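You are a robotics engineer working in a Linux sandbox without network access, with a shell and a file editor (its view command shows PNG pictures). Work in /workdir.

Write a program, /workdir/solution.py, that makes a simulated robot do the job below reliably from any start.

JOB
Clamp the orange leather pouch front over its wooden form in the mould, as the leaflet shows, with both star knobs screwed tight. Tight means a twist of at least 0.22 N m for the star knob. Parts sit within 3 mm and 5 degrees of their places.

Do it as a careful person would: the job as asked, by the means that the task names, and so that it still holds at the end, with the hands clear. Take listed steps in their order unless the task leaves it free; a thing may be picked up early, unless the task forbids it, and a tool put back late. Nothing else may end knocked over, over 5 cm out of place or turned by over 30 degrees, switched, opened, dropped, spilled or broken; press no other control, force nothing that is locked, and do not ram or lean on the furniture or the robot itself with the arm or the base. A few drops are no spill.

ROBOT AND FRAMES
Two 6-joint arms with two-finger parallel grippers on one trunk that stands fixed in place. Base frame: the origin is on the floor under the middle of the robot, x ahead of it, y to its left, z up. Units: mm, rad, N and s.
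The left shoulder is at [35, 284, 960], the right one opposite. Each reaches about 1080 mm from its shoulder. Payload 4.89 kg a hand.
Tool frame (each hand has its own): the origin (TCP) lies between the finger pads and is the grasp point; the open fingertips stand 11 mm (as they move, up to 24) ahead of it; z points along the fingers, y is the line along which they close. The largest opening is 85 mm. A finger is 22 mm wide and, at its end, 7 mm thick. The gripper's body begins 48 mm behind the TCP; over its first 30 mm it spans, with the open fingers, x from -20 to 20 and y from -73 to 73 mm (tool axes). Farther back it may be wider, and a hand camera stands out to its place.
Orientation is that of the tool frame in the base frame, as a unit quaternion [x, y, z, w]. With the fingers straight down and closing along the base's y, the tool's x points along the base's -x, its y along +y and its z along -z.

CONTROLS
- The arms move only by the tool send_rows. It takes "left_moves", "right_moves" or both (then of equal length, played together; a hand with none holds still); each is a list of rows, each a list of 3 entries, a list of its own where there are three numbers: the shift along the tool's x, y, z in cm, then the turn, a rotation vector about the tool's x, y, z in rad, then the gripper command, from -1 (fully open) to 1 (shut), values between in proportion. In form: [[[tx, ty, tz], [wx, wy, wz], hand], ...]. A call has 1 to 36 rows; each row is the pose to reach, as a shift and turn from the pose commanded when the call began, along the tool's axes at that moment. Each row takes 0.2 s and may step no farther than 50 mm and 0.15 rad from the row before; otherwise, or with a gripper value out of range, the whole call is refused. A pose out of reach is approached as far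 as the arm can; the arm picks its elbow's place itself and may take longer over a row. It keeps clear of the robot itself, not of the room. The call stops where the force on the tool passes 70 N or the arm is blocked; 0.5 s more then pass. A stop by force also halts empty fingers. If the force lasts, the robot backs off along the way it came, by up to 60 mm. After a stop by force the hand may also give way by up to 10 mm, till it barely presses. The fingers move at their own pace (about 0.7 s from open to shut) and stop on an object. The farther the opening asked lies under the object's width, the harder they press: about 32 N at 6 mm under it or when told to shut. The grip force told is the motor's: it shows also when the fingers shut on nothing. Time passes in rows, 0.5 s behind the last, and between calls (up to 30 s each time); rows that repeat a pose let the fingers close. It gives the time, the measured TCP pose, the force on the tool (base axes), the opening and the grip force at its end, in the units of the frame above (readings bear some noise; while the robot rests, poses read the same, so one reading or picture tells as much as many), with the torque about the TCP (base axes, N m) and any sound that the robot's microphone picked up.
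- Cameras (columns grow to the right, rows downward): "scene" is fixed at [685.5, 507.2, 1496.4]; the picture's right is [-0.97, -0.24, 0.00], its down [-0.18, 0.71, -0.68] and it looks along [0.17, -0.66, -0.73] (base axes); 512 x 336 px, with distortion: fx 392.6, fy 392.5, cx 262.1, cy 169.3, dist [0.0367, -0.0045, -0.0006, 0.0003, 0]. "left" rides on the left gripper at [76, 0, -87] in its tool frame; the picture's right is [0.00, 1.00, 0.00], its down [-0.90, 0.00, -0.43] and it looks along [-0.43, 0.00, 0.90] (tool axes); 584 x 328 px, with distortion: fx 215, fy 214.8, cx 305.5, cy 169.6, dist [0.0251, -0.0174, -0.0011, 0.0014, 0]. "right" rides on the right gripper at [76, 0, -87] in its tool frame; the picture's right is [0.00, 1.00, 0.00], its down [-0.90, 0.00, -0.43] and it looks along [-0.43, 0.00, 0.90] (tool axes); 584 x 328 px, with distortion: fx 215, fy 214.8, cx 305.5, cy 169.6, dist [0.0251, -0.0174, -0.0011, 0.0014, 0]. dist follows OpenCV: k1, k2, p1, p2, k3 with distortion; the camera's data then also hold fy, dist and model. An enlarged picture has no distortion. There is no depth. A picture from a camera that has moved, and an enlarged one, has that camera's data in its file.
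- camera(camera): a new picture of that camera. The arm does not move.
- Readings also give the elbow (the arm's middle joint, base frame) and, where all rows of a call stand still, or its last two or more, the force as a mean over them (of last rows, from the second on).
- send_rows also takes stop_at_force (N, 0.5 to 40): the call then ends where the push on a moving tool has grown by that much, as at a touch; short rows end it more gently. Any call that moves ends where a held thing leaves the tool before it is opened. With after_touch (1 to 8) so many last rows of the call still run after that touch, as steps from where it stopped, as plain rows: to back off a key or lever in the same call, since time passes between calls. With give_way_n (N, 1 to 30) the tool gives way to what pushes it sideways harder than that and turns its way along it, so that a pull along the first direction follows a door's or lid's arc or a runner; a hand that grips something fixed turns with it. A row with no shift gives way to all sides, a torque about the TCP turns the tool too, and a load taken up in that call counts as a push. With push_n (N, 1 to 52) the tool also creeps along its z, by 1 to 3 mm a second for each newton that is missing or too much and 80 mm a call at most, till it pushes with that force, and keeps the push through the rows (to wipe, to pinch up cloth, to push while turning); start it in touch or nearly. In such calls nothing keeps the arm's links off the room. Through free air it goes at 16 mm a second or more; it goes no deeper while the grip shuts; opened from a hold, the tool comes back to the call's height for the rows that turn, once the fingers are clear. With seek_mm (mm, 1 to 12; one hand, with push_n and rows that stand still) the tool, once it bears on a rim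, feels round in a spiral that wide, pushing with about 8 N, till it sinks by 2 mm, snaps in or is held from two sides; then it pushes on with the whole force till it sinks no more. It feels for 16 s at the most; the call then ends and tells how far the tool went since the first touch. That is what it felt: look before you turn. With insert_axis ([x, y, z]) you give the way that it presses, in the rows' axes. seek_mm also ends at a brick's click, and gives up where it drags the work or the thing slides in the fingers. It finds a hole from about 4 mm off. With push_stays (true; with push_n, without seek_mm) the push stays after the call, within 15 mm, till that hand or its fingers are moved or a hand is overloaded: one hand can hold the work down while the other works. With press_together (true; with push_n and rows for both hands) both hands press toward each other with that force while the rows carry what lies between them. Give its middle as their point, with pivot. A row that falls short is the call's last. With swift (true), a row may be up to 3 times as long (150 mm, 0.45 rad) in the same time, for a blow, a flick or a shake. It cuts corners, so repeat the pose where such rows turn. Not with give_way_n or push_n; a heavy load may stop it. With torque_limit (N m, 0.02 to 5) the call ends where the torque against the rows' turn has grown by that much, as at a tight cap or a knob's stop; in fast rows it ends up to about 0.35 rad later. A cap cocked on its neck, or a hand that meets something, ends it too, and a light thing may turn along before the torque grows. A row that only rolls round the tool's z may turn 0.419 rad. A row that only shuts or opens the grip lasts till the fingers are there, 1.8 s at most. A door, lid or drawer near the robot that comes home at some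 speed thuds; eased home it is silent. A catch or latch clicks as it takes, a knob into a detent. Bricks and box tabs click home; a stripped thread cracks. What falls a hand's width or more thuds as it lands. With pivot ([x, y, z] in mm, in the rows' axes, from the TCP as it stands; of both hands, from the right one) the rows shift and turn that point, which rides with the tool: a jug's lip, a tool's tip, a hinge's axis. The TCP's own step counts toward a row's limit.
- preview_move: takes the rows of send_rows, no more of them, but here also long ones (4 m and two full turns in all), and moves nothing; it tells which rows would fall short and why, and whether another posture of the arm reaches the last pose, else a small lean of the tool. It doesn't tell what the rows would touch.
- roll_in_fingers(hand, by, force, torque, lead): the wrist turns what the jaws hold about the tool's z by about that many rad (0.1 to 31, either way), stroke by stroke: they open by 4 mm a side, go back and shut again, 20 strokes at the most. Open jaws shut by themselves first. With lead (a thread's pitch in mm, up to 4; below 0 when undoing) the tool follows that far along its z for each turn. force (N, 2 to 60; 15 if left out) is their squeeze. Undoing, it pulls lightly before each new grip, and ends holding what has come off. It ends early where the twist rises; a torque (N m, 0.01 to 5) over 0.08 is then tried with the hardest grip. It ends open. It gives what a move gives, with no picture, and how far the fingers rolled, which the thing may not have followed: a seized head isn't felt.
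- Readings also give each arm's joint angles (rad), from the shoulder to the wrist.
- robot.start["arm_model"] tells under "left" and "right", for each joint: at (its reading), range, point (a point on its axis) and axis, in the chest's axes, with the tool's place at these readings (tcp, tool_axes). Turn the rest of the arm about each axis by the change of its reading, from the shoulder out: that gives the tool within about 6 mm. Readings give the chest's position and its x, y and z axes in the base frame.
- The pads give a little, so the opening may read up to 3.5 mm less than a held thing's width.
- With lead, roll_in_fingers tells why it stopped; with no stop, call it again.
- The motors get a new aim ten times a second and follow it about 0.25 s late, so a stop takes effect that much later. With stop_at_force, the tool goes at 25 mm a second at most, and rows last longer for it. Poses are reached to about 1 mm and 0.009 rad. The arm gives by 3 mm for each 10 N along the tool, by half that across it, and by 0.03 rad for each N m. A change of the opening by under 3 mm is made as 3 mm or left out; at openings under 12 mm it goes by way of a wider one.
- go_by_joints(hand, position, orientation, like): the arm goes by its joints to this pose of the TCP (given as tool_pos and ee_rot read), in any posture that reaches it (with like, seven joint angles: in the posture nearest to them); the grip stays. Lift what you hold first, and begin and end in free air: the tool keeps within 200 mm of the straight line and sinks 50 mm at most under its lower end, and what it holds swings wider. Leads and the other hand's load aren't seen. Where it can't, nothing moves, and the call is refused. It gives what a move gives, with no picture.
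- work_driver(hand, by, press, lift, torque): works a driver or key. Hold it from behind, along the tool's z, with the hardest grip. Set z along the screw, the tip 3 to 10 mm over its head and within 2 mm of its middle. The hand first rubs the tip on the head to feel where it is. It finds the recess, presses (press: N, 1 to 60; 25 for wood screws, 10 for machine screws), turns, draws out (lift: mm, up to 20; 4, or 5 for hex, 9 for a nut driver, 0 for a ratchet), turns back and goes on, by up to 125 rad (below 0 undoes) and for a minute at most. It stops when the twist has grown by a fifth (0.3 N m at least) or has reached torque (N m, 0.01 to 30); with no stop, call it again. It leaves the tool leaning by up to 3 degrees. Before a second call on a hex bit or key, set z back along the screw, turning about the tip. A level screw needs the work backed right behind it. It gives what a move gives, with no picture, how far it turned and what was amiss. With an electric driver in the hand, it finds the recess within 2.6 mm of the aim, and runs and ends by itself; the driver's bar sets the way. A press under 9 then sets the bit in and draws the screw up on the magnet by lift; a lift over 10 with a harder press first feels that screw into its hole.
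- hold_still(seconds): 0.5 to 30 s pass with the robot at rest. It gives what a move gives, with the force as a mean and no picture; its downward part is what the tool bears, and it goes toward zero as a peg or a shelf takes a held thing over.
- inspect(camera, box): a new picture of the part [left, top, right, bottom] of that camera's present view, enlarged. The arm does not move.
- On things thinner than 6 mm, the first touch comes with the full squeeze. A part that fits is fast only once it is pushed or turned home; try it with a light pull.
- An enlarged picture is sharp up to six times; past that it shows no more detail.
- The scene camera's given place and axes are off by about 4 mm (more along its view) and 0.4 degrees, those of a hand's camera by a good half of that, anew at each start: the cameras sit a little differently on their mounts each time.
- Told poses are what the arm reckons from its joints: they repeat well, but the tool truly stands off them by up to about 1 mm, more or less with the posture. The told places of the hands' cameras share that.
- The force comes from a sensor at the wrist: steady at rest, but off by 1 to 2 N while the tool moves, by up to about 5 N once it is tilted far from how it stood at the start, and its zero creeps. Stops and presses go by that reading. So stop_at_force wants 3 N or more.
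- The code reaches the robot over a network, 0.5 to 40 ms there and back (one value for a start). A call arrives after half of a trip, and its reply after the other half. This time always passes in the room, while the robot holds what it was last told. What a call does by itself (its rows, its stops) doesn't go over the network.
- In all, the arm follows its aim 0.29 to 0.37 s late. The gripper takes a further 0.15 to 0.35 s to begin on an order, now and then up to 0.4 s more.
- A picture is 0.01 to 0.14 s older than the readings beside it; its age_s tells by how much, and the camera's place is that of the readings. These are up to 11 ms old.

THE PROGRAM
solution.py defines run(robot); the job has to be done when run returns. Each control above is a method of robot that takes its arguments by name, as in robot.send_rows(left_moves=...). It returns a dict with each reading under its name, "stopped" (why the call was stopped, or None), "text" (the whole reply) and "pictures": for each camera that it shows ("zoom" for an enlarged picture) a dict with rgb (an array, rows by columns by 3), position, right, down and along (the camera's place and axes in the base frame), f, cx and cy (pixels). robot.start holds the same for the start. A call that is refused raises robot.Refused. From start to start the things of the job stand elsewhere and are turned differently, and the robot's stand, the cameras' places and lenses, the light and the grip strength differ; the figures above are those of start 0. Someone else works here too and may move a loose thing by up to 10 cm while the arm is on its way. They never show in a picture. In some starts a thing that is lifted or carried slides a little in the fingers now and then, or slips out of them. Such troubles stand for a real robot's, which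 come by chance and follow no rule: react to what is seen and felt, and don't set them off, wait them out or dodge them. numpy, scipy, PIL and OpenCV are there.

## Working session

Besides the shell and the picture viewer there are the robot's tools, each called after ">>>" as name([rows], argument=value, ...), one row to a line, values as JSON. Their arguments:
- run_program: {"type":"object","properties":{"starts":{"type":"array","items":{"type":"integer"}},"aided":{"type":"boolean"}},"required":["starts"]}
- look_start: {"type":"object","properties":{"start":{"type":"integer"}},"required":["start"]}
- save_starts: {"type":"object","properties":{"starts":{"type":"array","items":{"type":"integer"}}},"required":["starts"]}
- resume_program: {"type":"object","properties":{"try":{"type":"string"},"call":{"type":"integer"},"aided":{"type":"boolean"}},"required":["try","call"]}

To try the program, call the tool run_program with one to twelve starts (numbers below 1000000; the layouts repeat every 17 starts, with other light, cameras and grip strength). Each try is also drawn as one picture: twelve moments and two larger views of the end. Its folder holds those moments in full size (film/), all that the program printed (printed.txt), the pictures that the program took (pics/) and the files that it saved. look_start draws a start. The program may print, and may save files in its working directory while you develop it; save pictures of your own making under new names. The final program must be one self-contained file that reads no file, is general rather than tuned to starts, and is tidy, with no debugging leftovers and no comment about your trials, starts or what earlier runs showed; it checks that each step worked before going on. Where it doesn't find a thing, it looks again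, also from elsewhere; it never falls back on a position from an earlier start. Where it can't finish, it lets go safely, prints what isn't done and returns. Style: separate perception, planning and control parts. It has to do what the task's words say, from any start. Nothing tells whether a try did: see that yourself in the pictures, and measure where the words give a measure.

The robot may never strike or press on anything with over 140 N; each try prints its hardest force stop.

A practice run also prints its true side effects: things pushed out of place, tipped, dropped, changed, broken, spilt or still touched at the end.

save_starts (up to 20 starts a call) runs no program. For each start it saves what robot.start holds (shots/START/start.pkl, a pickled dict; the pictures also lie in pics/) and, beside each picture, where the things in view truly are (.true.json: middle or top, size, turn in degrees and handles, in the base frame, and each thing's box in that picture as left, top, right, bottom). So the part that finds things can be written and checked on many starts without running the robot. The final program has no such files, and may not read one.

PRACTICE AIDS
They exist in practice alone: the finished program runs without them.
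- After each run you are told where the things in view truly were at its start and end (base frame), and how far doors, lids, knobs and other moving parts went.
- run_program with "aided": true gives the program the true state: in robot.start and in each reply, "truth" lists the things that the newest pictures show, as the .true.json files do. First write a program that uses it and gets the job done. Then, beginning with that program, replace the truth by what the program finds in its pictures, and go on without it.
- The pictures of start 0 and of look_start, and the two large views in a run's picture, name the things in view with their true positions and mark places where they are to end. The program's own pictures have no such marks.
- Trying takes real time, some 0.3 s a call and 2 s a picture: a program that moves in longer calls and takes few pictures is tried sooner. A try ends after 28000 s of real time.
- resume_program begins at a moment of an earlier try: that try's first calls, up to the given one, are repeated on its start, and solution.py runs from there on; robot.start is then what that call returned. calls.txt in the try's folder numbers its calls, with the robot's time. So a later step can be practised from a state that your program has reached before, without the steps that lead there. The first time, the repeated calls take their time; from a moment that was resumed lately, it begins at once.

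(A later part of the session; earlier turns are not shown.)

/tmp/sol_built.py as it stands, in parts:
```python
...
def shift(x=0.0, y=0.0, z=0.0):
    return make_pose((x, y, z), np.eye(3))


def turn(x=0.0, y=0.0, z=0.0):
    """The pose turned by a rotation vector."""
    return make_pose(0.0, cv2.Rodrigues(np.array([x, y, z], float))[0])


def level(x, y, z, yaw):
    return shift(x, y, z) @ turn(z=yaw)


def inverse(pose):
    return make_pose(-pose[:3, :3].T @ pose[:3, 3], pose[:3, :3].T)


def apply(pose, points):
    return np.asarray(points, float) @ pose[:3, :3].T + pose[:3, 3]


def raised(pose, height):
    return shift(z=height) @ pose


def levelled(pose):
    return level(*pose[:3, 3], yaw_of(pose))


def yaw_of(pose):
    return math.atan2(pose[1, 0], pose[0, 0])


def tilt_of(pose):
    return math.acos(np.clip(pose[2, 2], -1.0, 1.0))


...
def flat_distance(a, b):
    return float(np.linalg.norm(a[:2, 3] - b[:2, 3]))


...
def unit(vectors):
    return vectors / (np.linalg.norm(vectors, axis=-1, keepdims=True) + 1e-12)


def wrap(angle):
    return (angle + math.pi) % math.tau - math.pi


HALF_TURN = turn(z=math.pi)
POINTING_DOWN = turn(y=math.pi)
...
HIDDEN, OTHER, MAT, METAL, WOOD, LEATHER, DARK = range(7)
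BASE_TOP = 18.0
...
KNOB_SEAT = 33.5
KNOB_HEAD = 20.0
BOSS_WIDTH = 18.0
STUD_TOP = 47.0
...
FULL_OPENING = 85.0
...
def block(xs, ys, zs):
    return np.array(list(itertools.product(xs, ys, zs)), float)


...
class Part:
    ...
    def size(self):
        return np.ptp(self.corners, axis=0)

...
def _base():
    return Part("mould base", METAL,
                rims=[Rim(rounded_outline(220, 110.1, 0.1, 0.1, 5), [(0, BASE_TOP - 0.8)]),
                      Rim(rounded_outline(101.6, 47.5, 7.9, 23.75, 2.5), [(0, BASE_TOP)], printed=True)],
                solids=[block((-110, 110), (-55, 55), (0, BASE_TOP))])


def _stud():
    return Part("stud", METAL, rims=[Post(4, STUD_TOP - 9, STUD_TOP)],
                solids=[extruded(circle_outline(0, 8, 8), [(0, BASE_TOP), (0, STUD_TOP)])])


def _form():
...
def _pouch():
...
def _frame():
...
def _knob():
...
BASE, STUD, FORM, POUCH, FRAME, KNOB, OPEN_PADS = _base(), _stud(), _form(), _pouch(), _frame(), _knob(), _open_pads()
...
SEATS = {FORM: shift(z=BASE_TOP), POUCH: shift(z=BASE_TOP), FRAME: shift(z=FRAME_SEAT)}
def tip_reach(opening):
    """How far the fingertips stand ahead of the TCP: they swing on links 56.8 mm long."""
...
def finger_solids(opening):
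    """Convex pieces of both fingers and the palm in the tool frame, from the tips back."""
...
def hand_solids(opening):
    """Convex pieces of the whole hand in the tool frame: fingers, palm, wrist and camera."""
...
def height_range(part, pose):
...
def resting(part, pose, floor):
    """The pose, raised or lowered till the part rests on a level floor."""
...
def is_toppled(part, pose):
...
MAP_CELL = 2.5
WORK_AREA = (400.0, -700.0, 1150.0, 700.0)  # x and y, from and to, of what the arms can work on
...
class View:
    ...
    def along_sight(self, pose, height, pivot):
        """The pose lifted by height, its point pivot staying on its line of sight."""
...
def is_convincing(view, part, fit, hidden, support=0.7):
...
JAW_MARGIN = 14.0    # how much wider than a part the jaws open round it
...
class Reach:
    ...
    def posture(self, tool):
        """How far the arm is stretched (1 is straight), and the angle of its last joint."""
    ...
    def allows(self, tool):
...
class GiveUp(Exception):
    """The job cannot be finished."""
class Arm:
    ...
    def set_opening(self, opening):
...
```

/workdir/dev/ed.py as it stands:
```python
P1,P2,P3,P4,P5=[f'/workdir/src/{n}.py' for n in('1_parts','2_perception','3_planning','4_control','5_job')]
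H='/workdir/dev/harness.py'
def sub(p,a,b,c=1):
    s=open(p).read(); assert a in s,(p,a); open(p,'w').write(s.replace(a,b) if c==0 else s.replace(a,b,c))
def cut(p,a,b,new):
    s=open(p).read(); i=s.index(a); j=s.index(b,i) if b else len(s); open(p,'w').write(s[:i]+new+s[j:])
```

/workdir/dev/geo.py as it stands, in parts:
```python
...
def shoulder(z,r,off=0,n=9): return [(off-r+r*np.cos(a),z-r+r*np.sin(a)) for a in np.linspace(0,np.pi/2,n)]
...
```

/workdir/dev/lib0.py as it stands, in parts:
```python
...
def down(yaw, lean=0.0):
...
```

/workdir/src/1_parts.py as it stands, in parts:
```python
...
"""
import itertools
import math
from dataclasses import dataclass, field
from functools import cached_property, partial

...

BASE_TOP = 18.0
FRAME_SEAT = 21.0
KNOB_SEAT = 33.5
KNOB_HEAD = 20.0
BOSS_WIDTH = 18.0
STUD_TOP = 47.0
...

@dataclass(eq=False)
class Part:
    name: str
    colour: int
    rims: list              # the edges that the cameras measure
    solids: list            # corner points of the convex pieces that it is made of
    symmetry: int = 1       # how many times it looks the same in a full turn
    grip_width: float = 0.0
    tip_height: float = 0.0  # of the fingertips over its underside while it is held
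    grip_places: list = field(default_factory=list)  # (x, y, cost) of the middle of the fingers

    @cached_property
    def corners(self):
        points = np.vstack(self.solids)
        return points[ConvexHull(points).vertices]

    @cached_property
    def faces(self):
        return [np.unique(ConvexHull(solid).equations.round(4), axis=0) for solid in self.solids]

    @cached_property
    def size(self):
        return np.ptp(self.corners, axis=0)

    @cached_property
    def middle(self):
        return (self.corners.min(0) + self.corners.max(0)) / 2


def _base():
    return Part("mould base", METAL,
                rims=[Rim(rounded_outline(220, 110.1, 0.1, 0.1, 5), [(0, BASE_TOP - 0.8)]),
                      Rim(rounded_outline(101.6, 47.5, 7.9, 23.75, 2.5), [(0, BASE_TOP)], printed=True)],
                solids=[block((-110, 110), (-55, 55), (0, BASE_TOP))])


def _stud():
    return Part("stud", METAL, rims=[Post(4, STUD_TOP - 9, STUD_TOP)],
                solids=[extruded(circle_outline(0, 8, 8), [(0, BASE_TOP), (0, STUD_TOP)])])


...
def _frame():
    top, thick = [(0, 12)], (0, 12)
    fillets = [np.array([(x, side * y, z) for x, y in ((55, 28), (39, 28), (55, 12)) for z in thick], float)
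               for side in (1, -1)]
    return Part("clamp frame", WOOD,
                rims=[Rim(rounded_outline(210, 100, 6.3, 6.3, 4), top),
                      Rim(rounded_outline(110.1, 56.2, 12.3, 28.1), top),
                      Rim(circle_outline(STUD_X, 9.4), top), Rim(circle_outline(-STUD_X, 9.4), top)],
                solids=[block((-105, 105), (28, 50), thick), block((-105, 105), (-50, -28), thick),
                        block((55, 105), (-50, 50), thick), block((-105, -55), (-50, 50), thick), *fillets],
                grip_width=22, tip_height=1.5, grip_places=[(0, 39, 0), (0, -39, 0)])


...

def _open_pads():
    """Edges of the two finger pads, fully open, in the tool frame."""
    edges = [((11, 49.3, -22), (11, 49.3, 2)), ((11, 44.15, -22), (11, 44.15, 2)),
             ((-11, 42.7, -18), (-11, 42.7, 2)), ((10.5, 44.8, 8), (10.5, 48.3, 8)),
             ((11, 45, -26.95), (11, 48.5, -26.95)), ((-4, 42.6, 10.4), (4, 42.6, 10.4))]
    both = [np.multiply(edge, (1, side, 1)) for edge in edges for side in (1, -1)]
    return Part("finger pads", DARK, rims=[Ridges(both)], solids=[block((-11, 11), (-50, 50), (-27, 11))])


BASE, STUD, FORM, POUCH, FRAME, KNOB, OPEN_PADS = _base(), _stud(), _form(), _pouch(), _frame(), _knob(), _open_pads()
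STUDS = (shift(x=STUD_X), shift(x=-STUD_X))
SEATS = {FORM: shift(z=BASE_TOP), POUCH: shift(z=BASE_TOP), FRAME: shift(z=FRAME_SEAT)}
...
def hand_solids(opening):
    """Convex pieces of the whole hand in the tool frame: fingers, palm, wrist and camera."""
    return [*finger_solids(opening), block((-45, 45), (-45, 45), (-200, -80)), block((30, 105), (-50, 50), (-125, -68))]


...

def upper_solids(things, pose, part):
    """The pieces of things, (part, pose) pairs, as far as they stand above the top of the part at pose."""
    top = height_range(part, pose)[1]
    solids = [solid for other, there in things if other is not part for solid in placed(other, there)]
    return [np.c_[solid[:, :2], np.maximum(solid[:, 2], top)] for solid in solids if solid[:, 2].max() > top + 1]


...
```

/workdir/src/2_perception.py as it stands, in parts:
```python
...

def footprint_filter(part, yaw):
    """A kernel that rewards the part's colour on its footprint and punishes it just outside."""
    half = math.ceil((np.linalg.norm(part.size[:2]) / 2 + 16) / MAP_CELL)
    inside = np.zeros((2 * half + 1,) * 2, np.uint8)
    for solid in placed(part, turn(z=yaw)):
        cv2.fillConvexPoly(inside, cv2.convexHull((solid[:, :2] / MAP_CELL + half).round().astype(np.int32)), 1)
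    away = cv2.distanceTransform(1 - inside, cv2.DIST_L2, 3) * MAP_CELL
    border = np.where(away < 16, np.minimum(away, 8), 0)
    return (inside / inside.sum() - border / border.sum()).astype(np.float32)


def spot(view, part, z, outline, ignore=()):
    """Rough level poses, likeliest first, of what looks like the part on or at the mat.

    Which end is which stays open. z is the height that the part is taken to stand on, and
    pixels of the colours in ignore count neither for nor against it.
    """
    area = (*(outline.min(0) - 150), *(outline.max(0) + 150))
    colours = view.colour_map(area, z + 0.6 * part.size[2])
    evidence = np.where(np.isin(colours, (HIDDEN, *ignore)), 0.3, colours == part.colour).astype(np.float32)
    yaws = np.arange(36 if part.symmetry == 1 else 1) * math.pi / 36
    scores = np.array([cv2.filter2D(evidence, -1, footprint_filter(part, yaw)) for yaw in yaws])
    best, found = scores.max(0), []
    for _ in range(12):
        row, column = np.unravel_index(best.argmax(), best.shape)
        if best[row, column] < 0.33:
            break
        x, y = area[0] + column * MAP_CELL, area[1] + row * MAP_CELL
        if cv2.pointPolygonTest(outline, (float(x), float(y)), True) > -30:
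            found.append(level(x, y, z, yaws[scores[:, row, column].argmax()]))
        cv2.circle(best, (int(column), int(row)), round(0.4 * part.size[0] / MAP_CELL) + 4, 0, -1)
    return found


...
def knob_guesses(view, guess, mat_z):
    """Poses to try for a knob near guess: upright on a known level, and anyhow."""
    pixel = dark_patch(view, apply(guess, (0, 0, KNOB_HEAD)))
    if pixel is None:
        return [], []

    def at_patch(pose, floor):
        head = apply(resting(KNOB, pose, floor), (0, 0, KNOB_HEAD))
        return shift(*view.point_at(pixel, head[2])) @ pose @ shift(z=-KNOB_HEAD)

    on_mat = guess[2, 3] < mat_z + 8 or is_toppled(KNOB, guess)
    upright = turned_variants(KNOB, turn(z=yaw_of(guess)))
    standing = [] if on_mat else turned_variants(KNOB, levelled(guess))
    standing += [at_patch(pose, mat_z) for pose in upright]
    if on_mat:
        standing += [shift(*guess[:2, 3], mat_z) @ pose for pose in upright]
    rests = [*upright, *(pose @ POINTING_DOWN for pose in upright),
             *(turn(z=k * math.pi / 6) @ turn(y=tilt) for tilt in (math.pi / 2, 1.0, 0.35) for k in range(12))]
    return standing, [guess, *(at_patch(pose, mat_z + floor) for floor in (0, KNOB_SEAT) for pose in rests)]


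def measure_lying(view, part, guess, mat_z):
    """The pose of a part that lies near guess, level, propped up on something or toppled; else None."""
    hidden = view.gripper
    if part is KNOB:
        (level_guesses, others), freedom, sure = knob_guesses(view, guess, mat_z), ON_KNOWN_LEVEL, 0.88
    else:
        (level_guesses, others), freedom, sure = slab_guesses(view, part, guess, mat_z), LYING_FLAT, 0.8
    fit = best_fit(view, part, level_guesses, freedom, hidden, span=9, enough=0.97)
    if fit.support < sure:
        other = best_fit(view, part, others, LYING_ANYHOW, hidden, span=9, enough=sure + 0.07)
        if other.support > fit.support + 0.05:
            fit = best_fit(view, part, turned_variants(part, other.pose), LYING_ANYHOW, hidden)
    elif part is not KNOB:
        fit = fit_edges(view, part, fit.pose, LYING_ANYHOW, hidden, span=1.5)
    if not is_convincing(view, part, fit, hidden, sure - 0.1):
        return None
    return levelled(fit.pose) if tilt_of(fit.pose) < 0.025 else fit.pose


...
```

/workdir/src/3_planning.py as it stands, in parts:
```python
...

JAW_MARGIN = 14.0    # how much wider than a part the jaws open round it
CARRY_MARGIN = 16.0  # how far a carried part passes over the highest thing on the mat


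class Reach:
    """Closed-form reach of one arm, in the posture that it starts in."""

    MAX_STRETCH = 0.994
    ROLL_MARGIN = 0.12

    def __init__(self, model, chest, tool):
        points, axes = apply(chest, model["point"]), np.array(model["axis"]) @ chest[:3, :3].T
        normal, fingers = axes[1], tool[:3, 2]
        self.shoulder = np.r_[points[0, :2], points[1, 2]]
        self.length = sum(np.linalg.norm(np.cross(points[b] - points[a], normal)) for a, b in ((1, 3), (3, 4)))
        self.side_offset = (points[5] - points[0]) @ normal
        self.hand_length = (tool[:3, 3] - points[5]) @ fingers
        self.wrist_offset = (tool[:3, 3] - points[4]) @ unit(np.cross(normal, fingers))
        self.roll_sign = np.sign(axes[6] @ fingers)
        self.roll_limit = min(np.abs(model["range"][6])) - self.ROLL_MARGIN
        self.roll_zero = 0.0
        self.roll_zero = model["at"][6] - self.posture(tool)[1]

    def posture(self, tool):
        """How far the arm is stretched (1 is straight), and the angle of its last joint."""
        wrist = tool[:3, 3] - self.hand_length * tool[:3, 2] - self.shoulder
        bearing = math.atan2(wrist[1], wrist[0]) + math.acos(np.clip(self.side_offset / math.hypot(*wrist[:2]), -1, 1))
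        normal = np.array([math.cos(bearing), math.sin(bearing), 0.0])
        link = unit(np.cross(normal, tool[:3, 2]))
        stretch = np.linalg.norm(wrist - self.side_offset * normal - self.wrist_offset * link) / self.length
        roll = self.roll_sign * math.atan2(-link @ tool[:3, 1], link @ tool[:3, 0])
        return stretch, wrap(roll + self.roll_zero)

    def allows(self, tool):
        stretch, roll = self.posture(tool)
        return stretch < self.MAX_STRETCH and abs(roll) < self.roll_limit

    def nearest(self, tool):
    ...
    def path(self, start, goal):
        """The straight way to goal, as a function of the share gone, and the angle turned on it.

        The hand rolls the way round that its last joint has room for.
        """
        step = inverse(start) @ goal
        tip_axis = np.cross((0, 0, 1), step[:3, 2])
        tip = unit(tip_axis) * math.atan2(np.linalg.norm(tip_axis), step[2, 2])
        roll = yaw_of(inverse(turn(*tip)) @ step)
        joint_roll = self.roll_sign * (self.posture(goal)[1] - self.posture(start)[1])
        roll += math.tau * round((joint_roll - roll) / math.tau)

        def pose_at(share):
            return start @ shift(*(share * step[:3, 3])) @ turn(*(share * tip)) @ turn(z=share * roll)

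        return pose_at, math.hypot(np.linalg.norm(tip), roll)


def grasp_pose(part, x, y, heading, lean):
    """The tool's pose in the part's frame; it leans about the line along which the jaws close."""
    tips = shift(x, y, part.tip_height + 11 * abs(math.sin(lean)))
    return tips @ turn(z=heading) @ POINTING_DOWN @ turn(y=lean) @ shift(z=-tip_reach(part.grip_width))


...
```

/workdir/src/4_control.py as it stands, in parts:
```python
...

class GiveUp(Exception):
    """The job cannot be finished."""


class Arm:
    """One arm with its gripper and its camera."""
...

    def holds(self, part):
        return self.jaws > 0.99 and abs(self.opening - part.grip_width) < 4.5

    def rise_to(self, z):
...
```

View /tmp/o.png

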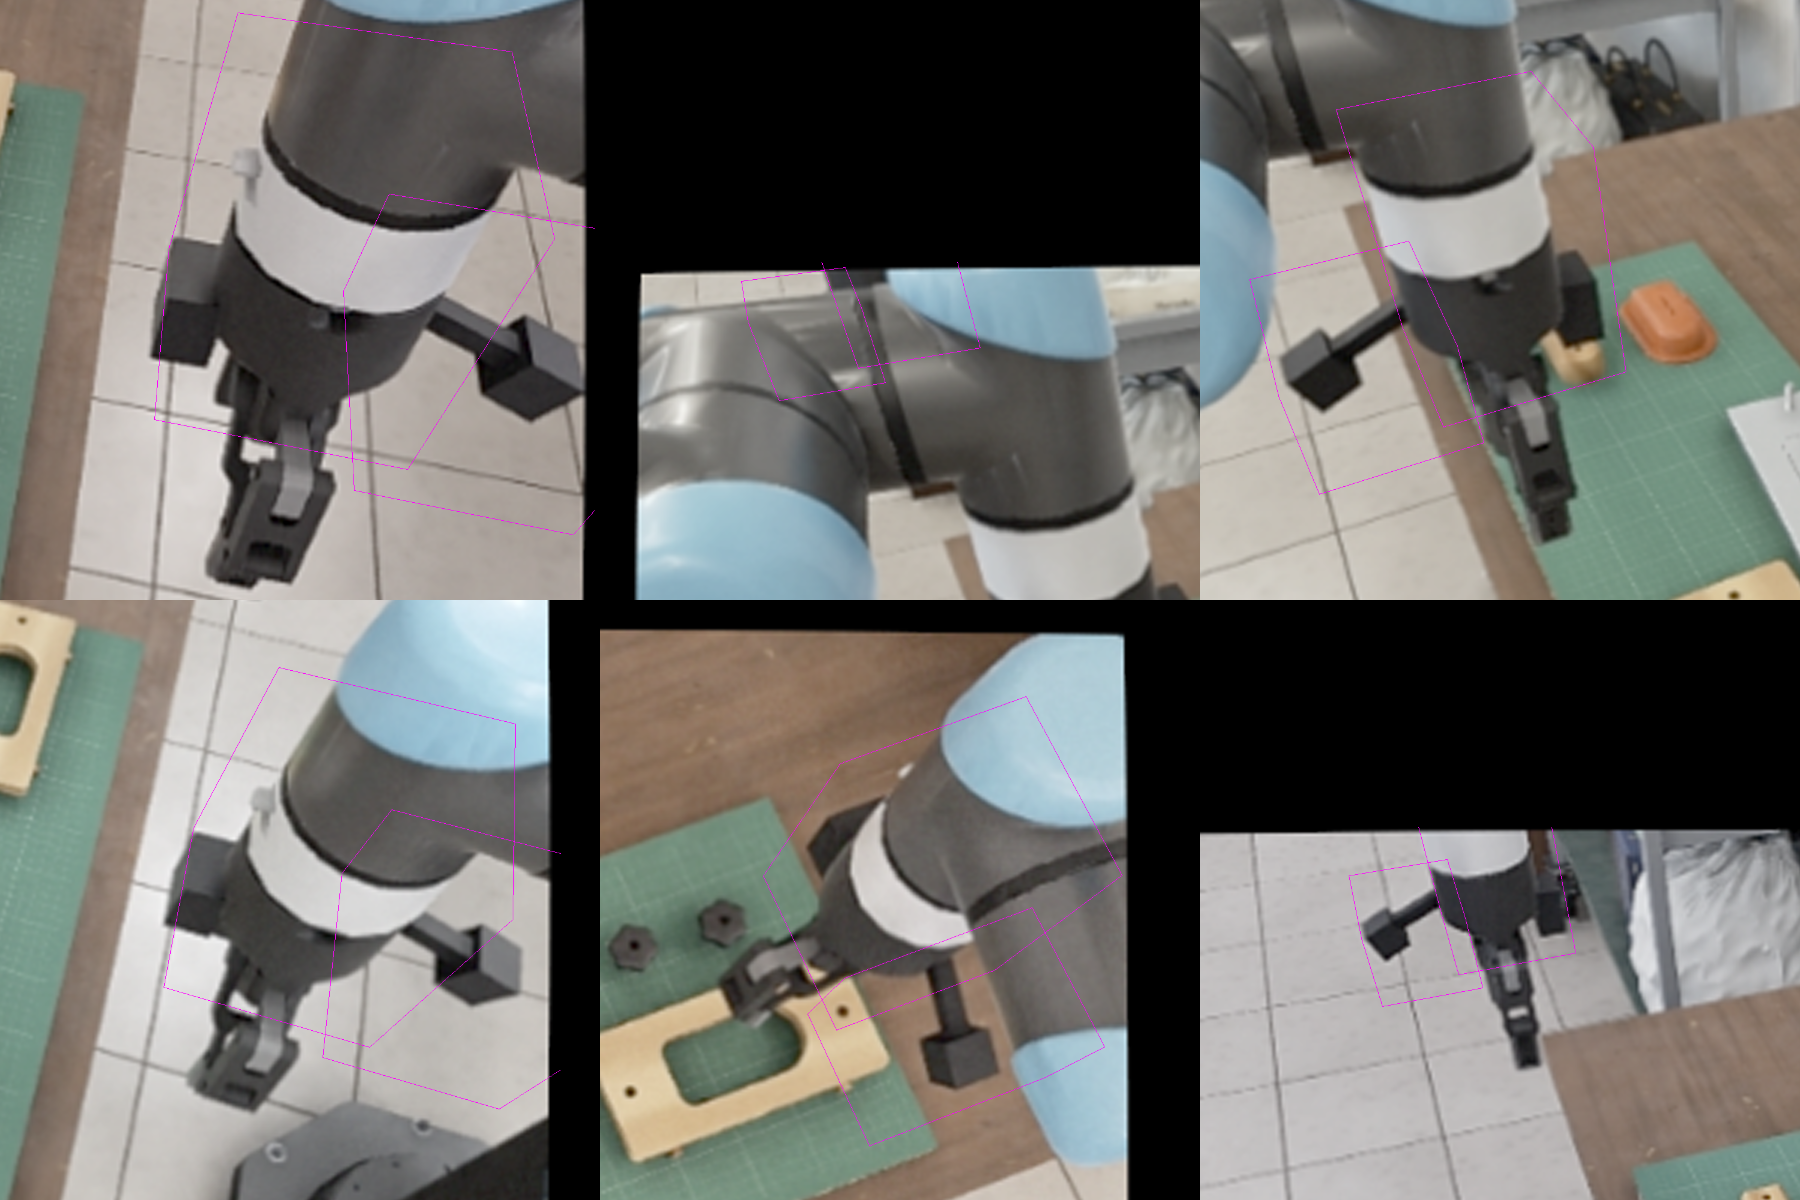

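```bash
cd /workdir/dev; python3 - <<'EOF'
from ed import *
# ---------------- parts
sub(P1,"BOSS_WIDTH = 18.0","BOSS_WIDTH = 18.2")
sub(P1,"from functools import cached_property, partial","from functools import cache, cached_property, partial")
sub(P1,"import itertools\n","import contextlib\nimport itertools\n")
sub(P1,"from dataclasses import dataclass, field","from collections import Counter\nfrom dataclasses import dataclass, field")
sub(P1,"""    return [*finger_solids(opening), block((-45, 45), (-45, 45), (-200, -80)), block((30, 105), (-50, 50), (-125, -68))]""",
"""    wrist, camera = block((-58, 45), (-45, 45), (-290, -80)), block((30, 105), (-25, 25), (-125, -68))
    return [*finger_solids(opening), wrist, camera]""")
sub(P1,"grip_places=[(0, 39, 0), (0, -39, 0)])","""
                grip_places=[(x, y, cost) for x, cost in ((0, 0), (-28, 1.0)) for y in (39, -39)])""")
sub(P1,"tip_height=1.5, \n","tip_height=1.5,\n")
sub(P1,"""def _open_pads():""",'''def _leaflet():
    """The room that the leaflet's stand may take up; x leads away from the mat's far edge."""
    wedge = [(x, y, z) for y in (-370, 370) for x, z in ((22, -12), (156, 253), (230, -12))]
    return Part("leaflet", OTHER, rims=[], solids=[np.array(wedge, float)])


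def _open_pads():''')
sub(P1,"""BASE, STUD, FORM, POUCH, FRAME, KNOB, OPEN_PADS = _base(), _stud(), _form(), _pouch(), _frame(), _knob(), _open_pads()
""","""BASE, STUD, FORM, POUCH, FRAME, KNOB = _base(), _stud(), _form(), _pouch(), _frame(), _knob()
LEAFLET, OPEN_PADS = _leaflet(), _open_pads()
""")
sub(P1,"""def upper_solids(""",'''def footprint(part, pose):
    return cv2.convexHull(apply(pose, part.corners)[:, :2].astype(np.float32))


def lies_on_base(part, pose, base):
    overlap, _ = cv2.intersectConvexConvex(footprint(part, pose), footprint(BASE, base))
    return overlap > 300


def sits_in_seat(part, pose, base, play=3.0):
    """Whether the part is in line with its seat, and at most play mm over or under it."""
    off = inverse(base @ SEATS[part]) @ pose
    heights = apply(off, block((-0.5, 0.5), (-0.5, 0.5), (0,)) * part.size)[:, 2]
    return np.linalg.norm(off[:2, 3]) < 4.5 and abs(yaw_of(off)) < 0.05 and np.abs(heights).max() < play


def sits_on_stud(pose, stud):
    off = inverse(stud) @ pose
    return np.linalg.norm(off[:2, 3]) < 4 and KNOB_SEAT - 3 < off[2, 3] < STUD_TOP - 3 and tilt_of(off) < 0.15


def upper_solids(''')
# ---------------- perception
sub(P2,"""def footprint_filter(part, yaw):""",'''def far_edge(outline):
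    """The middle and the outward heading of the mat's edge that is farthest from the robot."""
    middles = (outline + np.roll(outline, 1, axis=0)) / 2
    middle = middles[middles[:, 0].argmax()]
    outward = middle - outline.mean(0)
    return middle, math.atan2(outward[1], outward[0])


def footprint_filter(part, yaw):''')
sub(P2,"""    \"\"\"Rough level poses, likeliest first, of what looks like the part on or at the mat.

    Which end is which stays open.""","""    \"\"\"Rough level poses of what looks like the part: those on the mat, likeliest first, then those beside it.

    Which end is which stays open.""")
sub(P2,"""    best, found = scores.max(0), []""","""    best, on_mat, beside = scores.max(0), [], []""")
sub(P2,"""        if cv2.pointPolygonTest(outline, (float(x), float(y)), True) > -30:
            found.append(level(x, y, z, yaws[scores[:, row, column].argmax()]))
""","""        inside = cv2.pointPolygonTest(outline, (float(x), float(y)), True)
        if inside > -110:
            (on_mat if inside > -30 else beside).append(level(x, y, z, yaws[scores[:, row, column].argmax()]))
""")
sub(P2,"    return found\n","    return on_mat + beside\n")
sub(P2,"""    if not is_convincing(view, part, fit, hidden, sure - 0.1):
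        return None
    return levelled(fit.pose) if tilt_of(fit.pose) < 0.025 else fit.pose
""","""    pose = levelled(fit.pose) if tilt_of(fit.pose) < 0.025 else fit.pose
    height = height_range(part, pose)[0] - mat_z
    if not is_convincing(view, part, fit, hidden, sure - 0.13) or not -MAT_THICKNESS - 8 < height < 90:
        return None
    # A small thing's distance is uncertain; a toppled knob that seems to be near the mat lies on it.
    return view.along_sight(pose, -height, part.middle) if is_toppled(part, pose) and abs(height) < 7 else pose
""")
sub(P1,"BASE_TOP = 18.0\n","MAT_THICKNESS = 12.0\nBASE_TOP = 18.0\n")
sub(P1,"((22, -12), (156, 253), (230, -12))","((22, -MAT_THICKNESS), (156, 253), (230, -MAT_THICKNESS))")
sub(P2,"for floor in (0, KNOB_SEAT) for pose in rests)]","for floor in floors for pose in rests)]")
sub(P2,"    return standing, [guess, *(at_patch","    floors = (0, KNOB_SEAT, BASE_TOP, -MAT_THICKNESS)\n    return standing, [guess, *(at_patch")

# ---------------- planning
cut(P3,"def grasp_pose(part",None,'''@dataclass(eq=False)
class Grip:
    pose: np.ndarray  # of the tool in the part's frame
    width: float
    cost: float
    fits_mould: bool = False  # whether it can put the part into its seat
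    rest: np.ndarray = field(default_factory=shift)  # the part's pose as it is put down, over a level place


def grasp_pose(part, x, y, heading, lean):
    """The tool's pose in the part's frame; it leans about the line along which the jaws close."""
    tips = shift(x, y, part.tip_height + 11 * abs(math.sin(lean)))
    return tips @ turn(z=heading) @ POINTING_DOWN @ turn(y=lean) @ shift(z=-tip_reach(part.grip_width))


def knob_grasp(pose, tool):
    """The tool's pose for turning a knob that stands at pose, with the heading that the tool has."""
    return pose @ grasp_pose(KNOB, 0, 0, yaw_of(tool @ inverse(POINTING_DOWN)) - yaw_of(pose), 0.0)


@cache
def top_grips(part):
    """Grips of a part from above. Upright ones in its middle are cheapest."""
    if part is KNOB:
        headings = [(k * math.pi / 6, 0.2 * (k % 2)) for k in range(12)]
    else:
        headings = [(0.0, 0.0), (math.pi, 0.0)]
    return [Grip(grasp_pose(part, x, y, heading, lean), part.grip_width, place_cost + heading_cost + 5 * abs(lean),
                 fits_mould=lean == 0 or part in (FORM, POUCH))
            for x, y, place_cost in part.grip_places for heading, heading_cost in headings
            for lean in (0.0, 0.2, -0.2, 0.4, -0.4)]


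@cache
def head_grips():
    """Slanting grips of a knob's head, which stand it up when it lies on its side."""
    tips = shift(z=-6) @ POINTING_DOWN @ shift(z=-tip_reach(KNOB.grip_width))
    return [Grip(turn(z=k * math.pi / 6) @ shift(z=KNOB_HEAD) @ turn(y=slant) @ tips @ flip, KNOB.grip_width, 0.0)
            for k in range(12) for slant in (0.55, 0.78, 1.02) for flip in (shift(), HALF_TURN)]


@cache
def boss_grips():
    """Slanting grips of a knob's boss, which lay it on its side when it stands on its head."""
    return [Grip(spin @ shift(-6, 0, 11) @ turn(y=slant) @ shift(11, 0, -tip_reach(BOSS_WIDTH)) @ flip, BOSS_WIDTH, 0.0,
                 rest=resting(KNOB, turn(y=math.pi / 2) @ inverse(spin), 0.0))
            for spin in (turn(z=k * math.pi / 3) for k in range(6))
            for slant in (0.55, 0.7) for flip in (shift(), HALF_TURN)]


def grips_for(part, pose):
    """The grips of a part that lies so, and how often it has to be put down before it is upright."""
    if not is_toppled(part, pose):
        return top_grips(part), 0
    return (head_grips(), 1) if tilt_of(pose) < 2.3 else (boss_grips(), 2)


@cache
def hand_points(opening):
    """Points all over the hand, in the tool frame."""
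    points = np.vstack([(solid[:, None] + solid[None]).reshape(-1, 3) / 2 for solid in hand_solids(opening)])
    return np.unique(points, axis=0)


def hand_clearance(tool, opening, obstacles, floor):
    """How near the hand comes to the floor and to the obstacles, (part, pose) pairs, on its way down."""
    points = apply(tool, hand_points(opening))
    clearance = min(points[:, 2].min() - floor + 4, 10.0)
    points = np.vstack([points + (0, 0, height) for height in (0, 12, 24, 36)])
    for part, pose in obstacles:
        local = apply(inverse(pose), points)
        local = local[(np.abs(local - part.middle) < part.size / 2 + 10).all(1)]
        if len(local):
            clearance = min(clearance, *((local @ f[:, :3].T + f[:, 3]).max(1).min() for f in part.faces))
    return clearance


@dataclass
class Transfer:
    side: str
    grip: Grip
    goal: np.ndarray
    cost: float
    into_mould: bool = False


class Planner:
    """Chooses hands, grips and resting places, given what lies where and which grips have been tried."""

    MAX_LEAN = 1.1
    MAX_ROLL_OF_JAWS = 0.5

    def __init__(self, reaches, obstacles, bare, mat_z, carry_z, tried):
        self.reaches, self.obstacles, self.bare = reaches, obstacles, bare
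        self.mat_z, self.carry_z, self.tried = mat_z, carry_z, tried

    def reach_cost(self, side, pose, grip):
        """The cost of holding a part at pose and at carrying height over it; infinite if that can't be done."""
        reach, tool = self.reaches[side], pose @ grip.pose
        if -tool[2, 2] < math.cos(self.MAX_LEAN) or abs(tool[2, 1]) > self.MAX_ROLL_OF_JAWS:
            return math.inf
        over = raised(tool, max(self.carry_z - pose[2, 3], 0.0))
        if not (reach.allows(tool) and reach.allows(over)):
            return math.inf
        return 60 * max(reach.posture(over).stretch - 0.98, 0.0) + 3 * abs(tool[2, 1])

    def crowding(self, pose, grip):
        clearance = hand_clearance(pose @ grip.pose, grip.width + JAW_MARGIN, self.obstacles, self.mat_z)
        return 0.5 * max(5 - clearance, 0.0) + 8 * (clearance < 0)

    def transfers(self, pose, places, grips):
        """The ways for one hand to bring a part from pose to one of the places, cheapest first."""
        options = []
        for side, grip in itertools.product(self.reaches, grips):
            pick_cost = self.reach_cost(side, pose, grip)
            if pick_cost == math.inf:
                continue
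            pick_cost += grip.cost + self.crowding(pose, grip) + 0.35 * self.tried[side, grip]
            for goal in (place @ grip.rest for place in places):
                cost = pick_cost + self.reach_cost(side, goal, grip)
                if cost < math.inf:
                    rolls = [self.reaches[side].posture(end @ grip.pose).roll for end in (pose, goal)]
                    rolling = 0.25 * abs(rolls[1] - rolls[0]) + 0.04 * (abs(rolls[0]) + abs(rolls[1]))
                    options.append(Transfer(side, grip, goal, cost + rolling))
        return sorted(options, key=lambda option: option.cost)

    def free_places(self, part):
        """Level poses at which the part and the fingers round it fit on the bare mat."""
        bare = self.bare.astype(np.uint8)
        for obstacle in self.obstacles:
            cv2.fillConvexPoly(bare, ((footprint(*obstacle) - WORK_AREA[:2]) / MAP_CELL).round().astype(np.int32), 0)
        room = cv2.distanceTransform(bare, cv2.DIST_L2, 5) * MAP_CELL
        radius = max(part.size[1] / 2 + 10, part.grip_width / 2 + 26)
        spine = np.linspace(-1, 1, 7)[:, None] * (part.size[0] / 2 - 0.35 * part.size[1], 0, 0)
        cells = np.argwhere(room[::6, ::6] > radius)[:, ::-1] * 6 * MAP_CELL + WORK_AREA[:2]
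        places = []
        for (x, y), k in itertools.product(cells, range(8)):
            pose = level(x, y, self.mat_z, k * math.pi / 4)
            columns, rows = ((apply(pose, spine)[:, :2] - WORK_AREA[:2]) / MAP_CELL).round().astype(int).T
            if room[rows.clip(0, room.shape[0] - 1), columns.clip(0, room.shape[1] - 1)].min() > radius:
                places.append(pose)
        return places

    def relays(self, part, pose, seat):
        """Some of the best transfers to free places on the mat, on the way to the seat and handy for both arms."""
        def remoteness(place):
            detour = flat_distance(place, pose) + flat_distance(place, seat)
            return 0.3 * detour + max(np.linalg.norm(place[:3, 3] - r.shoulder) for r in self.reaches.values())

        places = sorted(self.free_places(part), key=remoteness)
        spread = np.unique((np.linspace(0, 1, 60) ** 2 * len(places)).astype(int))[:-1]
        best = {}
        for option in self.transfers(pose, [places[k] for k in spread], grips_for(part, pose)[0]):
            best.setdefault(option.goal.tobytes(), option)
        for option in best.values():
            option.cost += self.crowding(option.goal, option.grip) + 0.004 * remoteness(option.goal)
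        return sorted(best.values(), key=lambda option: option.cost)

    def route(self, part, pose, seats, stops):
        """The first transfer of the best way to a seat with so many stops on the mat, or None.

        Its cost is that of the whole way.
        """
        grips, turnings = grips_for(part, pose)
        if stops < turnings:
            return None
        if stops == 0:
            direct = self.transfers(pose, seats, [grip for grip in grips if grip.fits_mould])
            return replace(direct[0], into_mould=True) if direct else None
        ways = (replace(first, cost=first.cost + onward.cost)
                for first in self.relays(part, pose, seats[0])[:40 // stops ** 2]
                if (onward := self.route(part, first.goal, seats, stops - 1)))
        return min(itertools.islice(ways, 12 // stops ** 2), key=lambda way: way.cost, default=None)

    def next_transfer(self, part, pose, seats, least_stops):
        """What brings the part to one of the seats, or nearer to that; None if nothing does."""
        least_stops = max(least_stops, grips_for(part, pose)[1])
        return self.route(part, pose, seats, least_stops) or self.route(part, pose, seats, least_stops + 1)
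''')
sub(P1,"from dataclasses import dataclass, field","from dataclasses import dataclass, field, replace")
sub(P1,"from collections import Counter\n","from collections import Counter, namedtuple\n")
sub(P3,"class Reach:",'''# How far an arm is stretched (1 is straight), its last joint's angle, and its wrist's height over the TCP.
Posture = namedtuple("Posture", "stretch roll wrist_height")


class Reach:''')
sub(P3,"    ROLL_MARGIN = 0.12\n","    ROLL_MARGIN = 0.12\n    MIN_WRIST_HEIGHT = 105.0\n")
sub(P3,"self.posture(tool)[1]\n\n    def posture(self, tool):\n        \"\"\"How far the arm is stretched (1 is straight), and the angle of its last joint.\"\"\"\n","self.posture(tool).roll\n\n    def posture(self, tool):\n")
sub(P3,"""        link = unit(np.cross(normal, tool[:3, 2]))
        stretch = np.linalg.norm(wrist - self.side_offset * normal - self.wrist_offset * link) / self.length
""","""        link = unit(np.cross(normal, tool[:3, 2]))
        forearm_end = wrist - self.side_offset * normal - self.wrist_offset * link
""")
sub(P3,"""        return stretch, wrap(roll + self.roll_zero)
""","""        return Posture(np.linalg.norm(forearm_end) / self.length, wrap(roll + self.roll_zero),
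                       min(wrist[2], forearm_end[2]) + self.shoulder[2] - tool[2, 3])
""")
sub(P3,"""        stretch, roll = self.posture(tool)
        return stretch < self.MAX_STRETCH and abs(roll) < self.roll_limit
""","""        stretch, roll, wrist_height = self.posture(tool)
        return stretch < self.MAX_STRETCH and abs(roll) < self.roll_limit and wrist_height > self.MIN_WRIST_HEIGHT
""")
sub(P3,"            stretch, roll = self.posture(tool)\n","            stretch, roll, _ = self.posture(tool)\n")
sub(P3,"(self.posture(goal)[1] - self.posture(start)[1])","(self.posture(goal).roll - self.posture(start).roll)")
sub(P3,"CARRY_MARGIN = 16.0  # how far a carried part passes over the highest thing on the mat\n","")
sub(P3,"JAW_MARGIN = 14.0    #","JAW_MARGIN = 14.0  #")

# ---------------- control
sub(P4,'''class GiveUp(Exception):
    """The job cannot be finished."""


''','')
sub(P4,"""    def holds(self, part):
        return self.jaws > 0.99 and abs(self.opening - part.grip_width) < 4.5
""","""    def open_wide(self):
        if self.jaws > -1:
            self.set_opening(FULL_OPENING)

    def holds(self, width):
        return self.jaws > 0.99 and abs(self.opening - width) < 4.5
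""")
EOF
```

```text
(no output)
```

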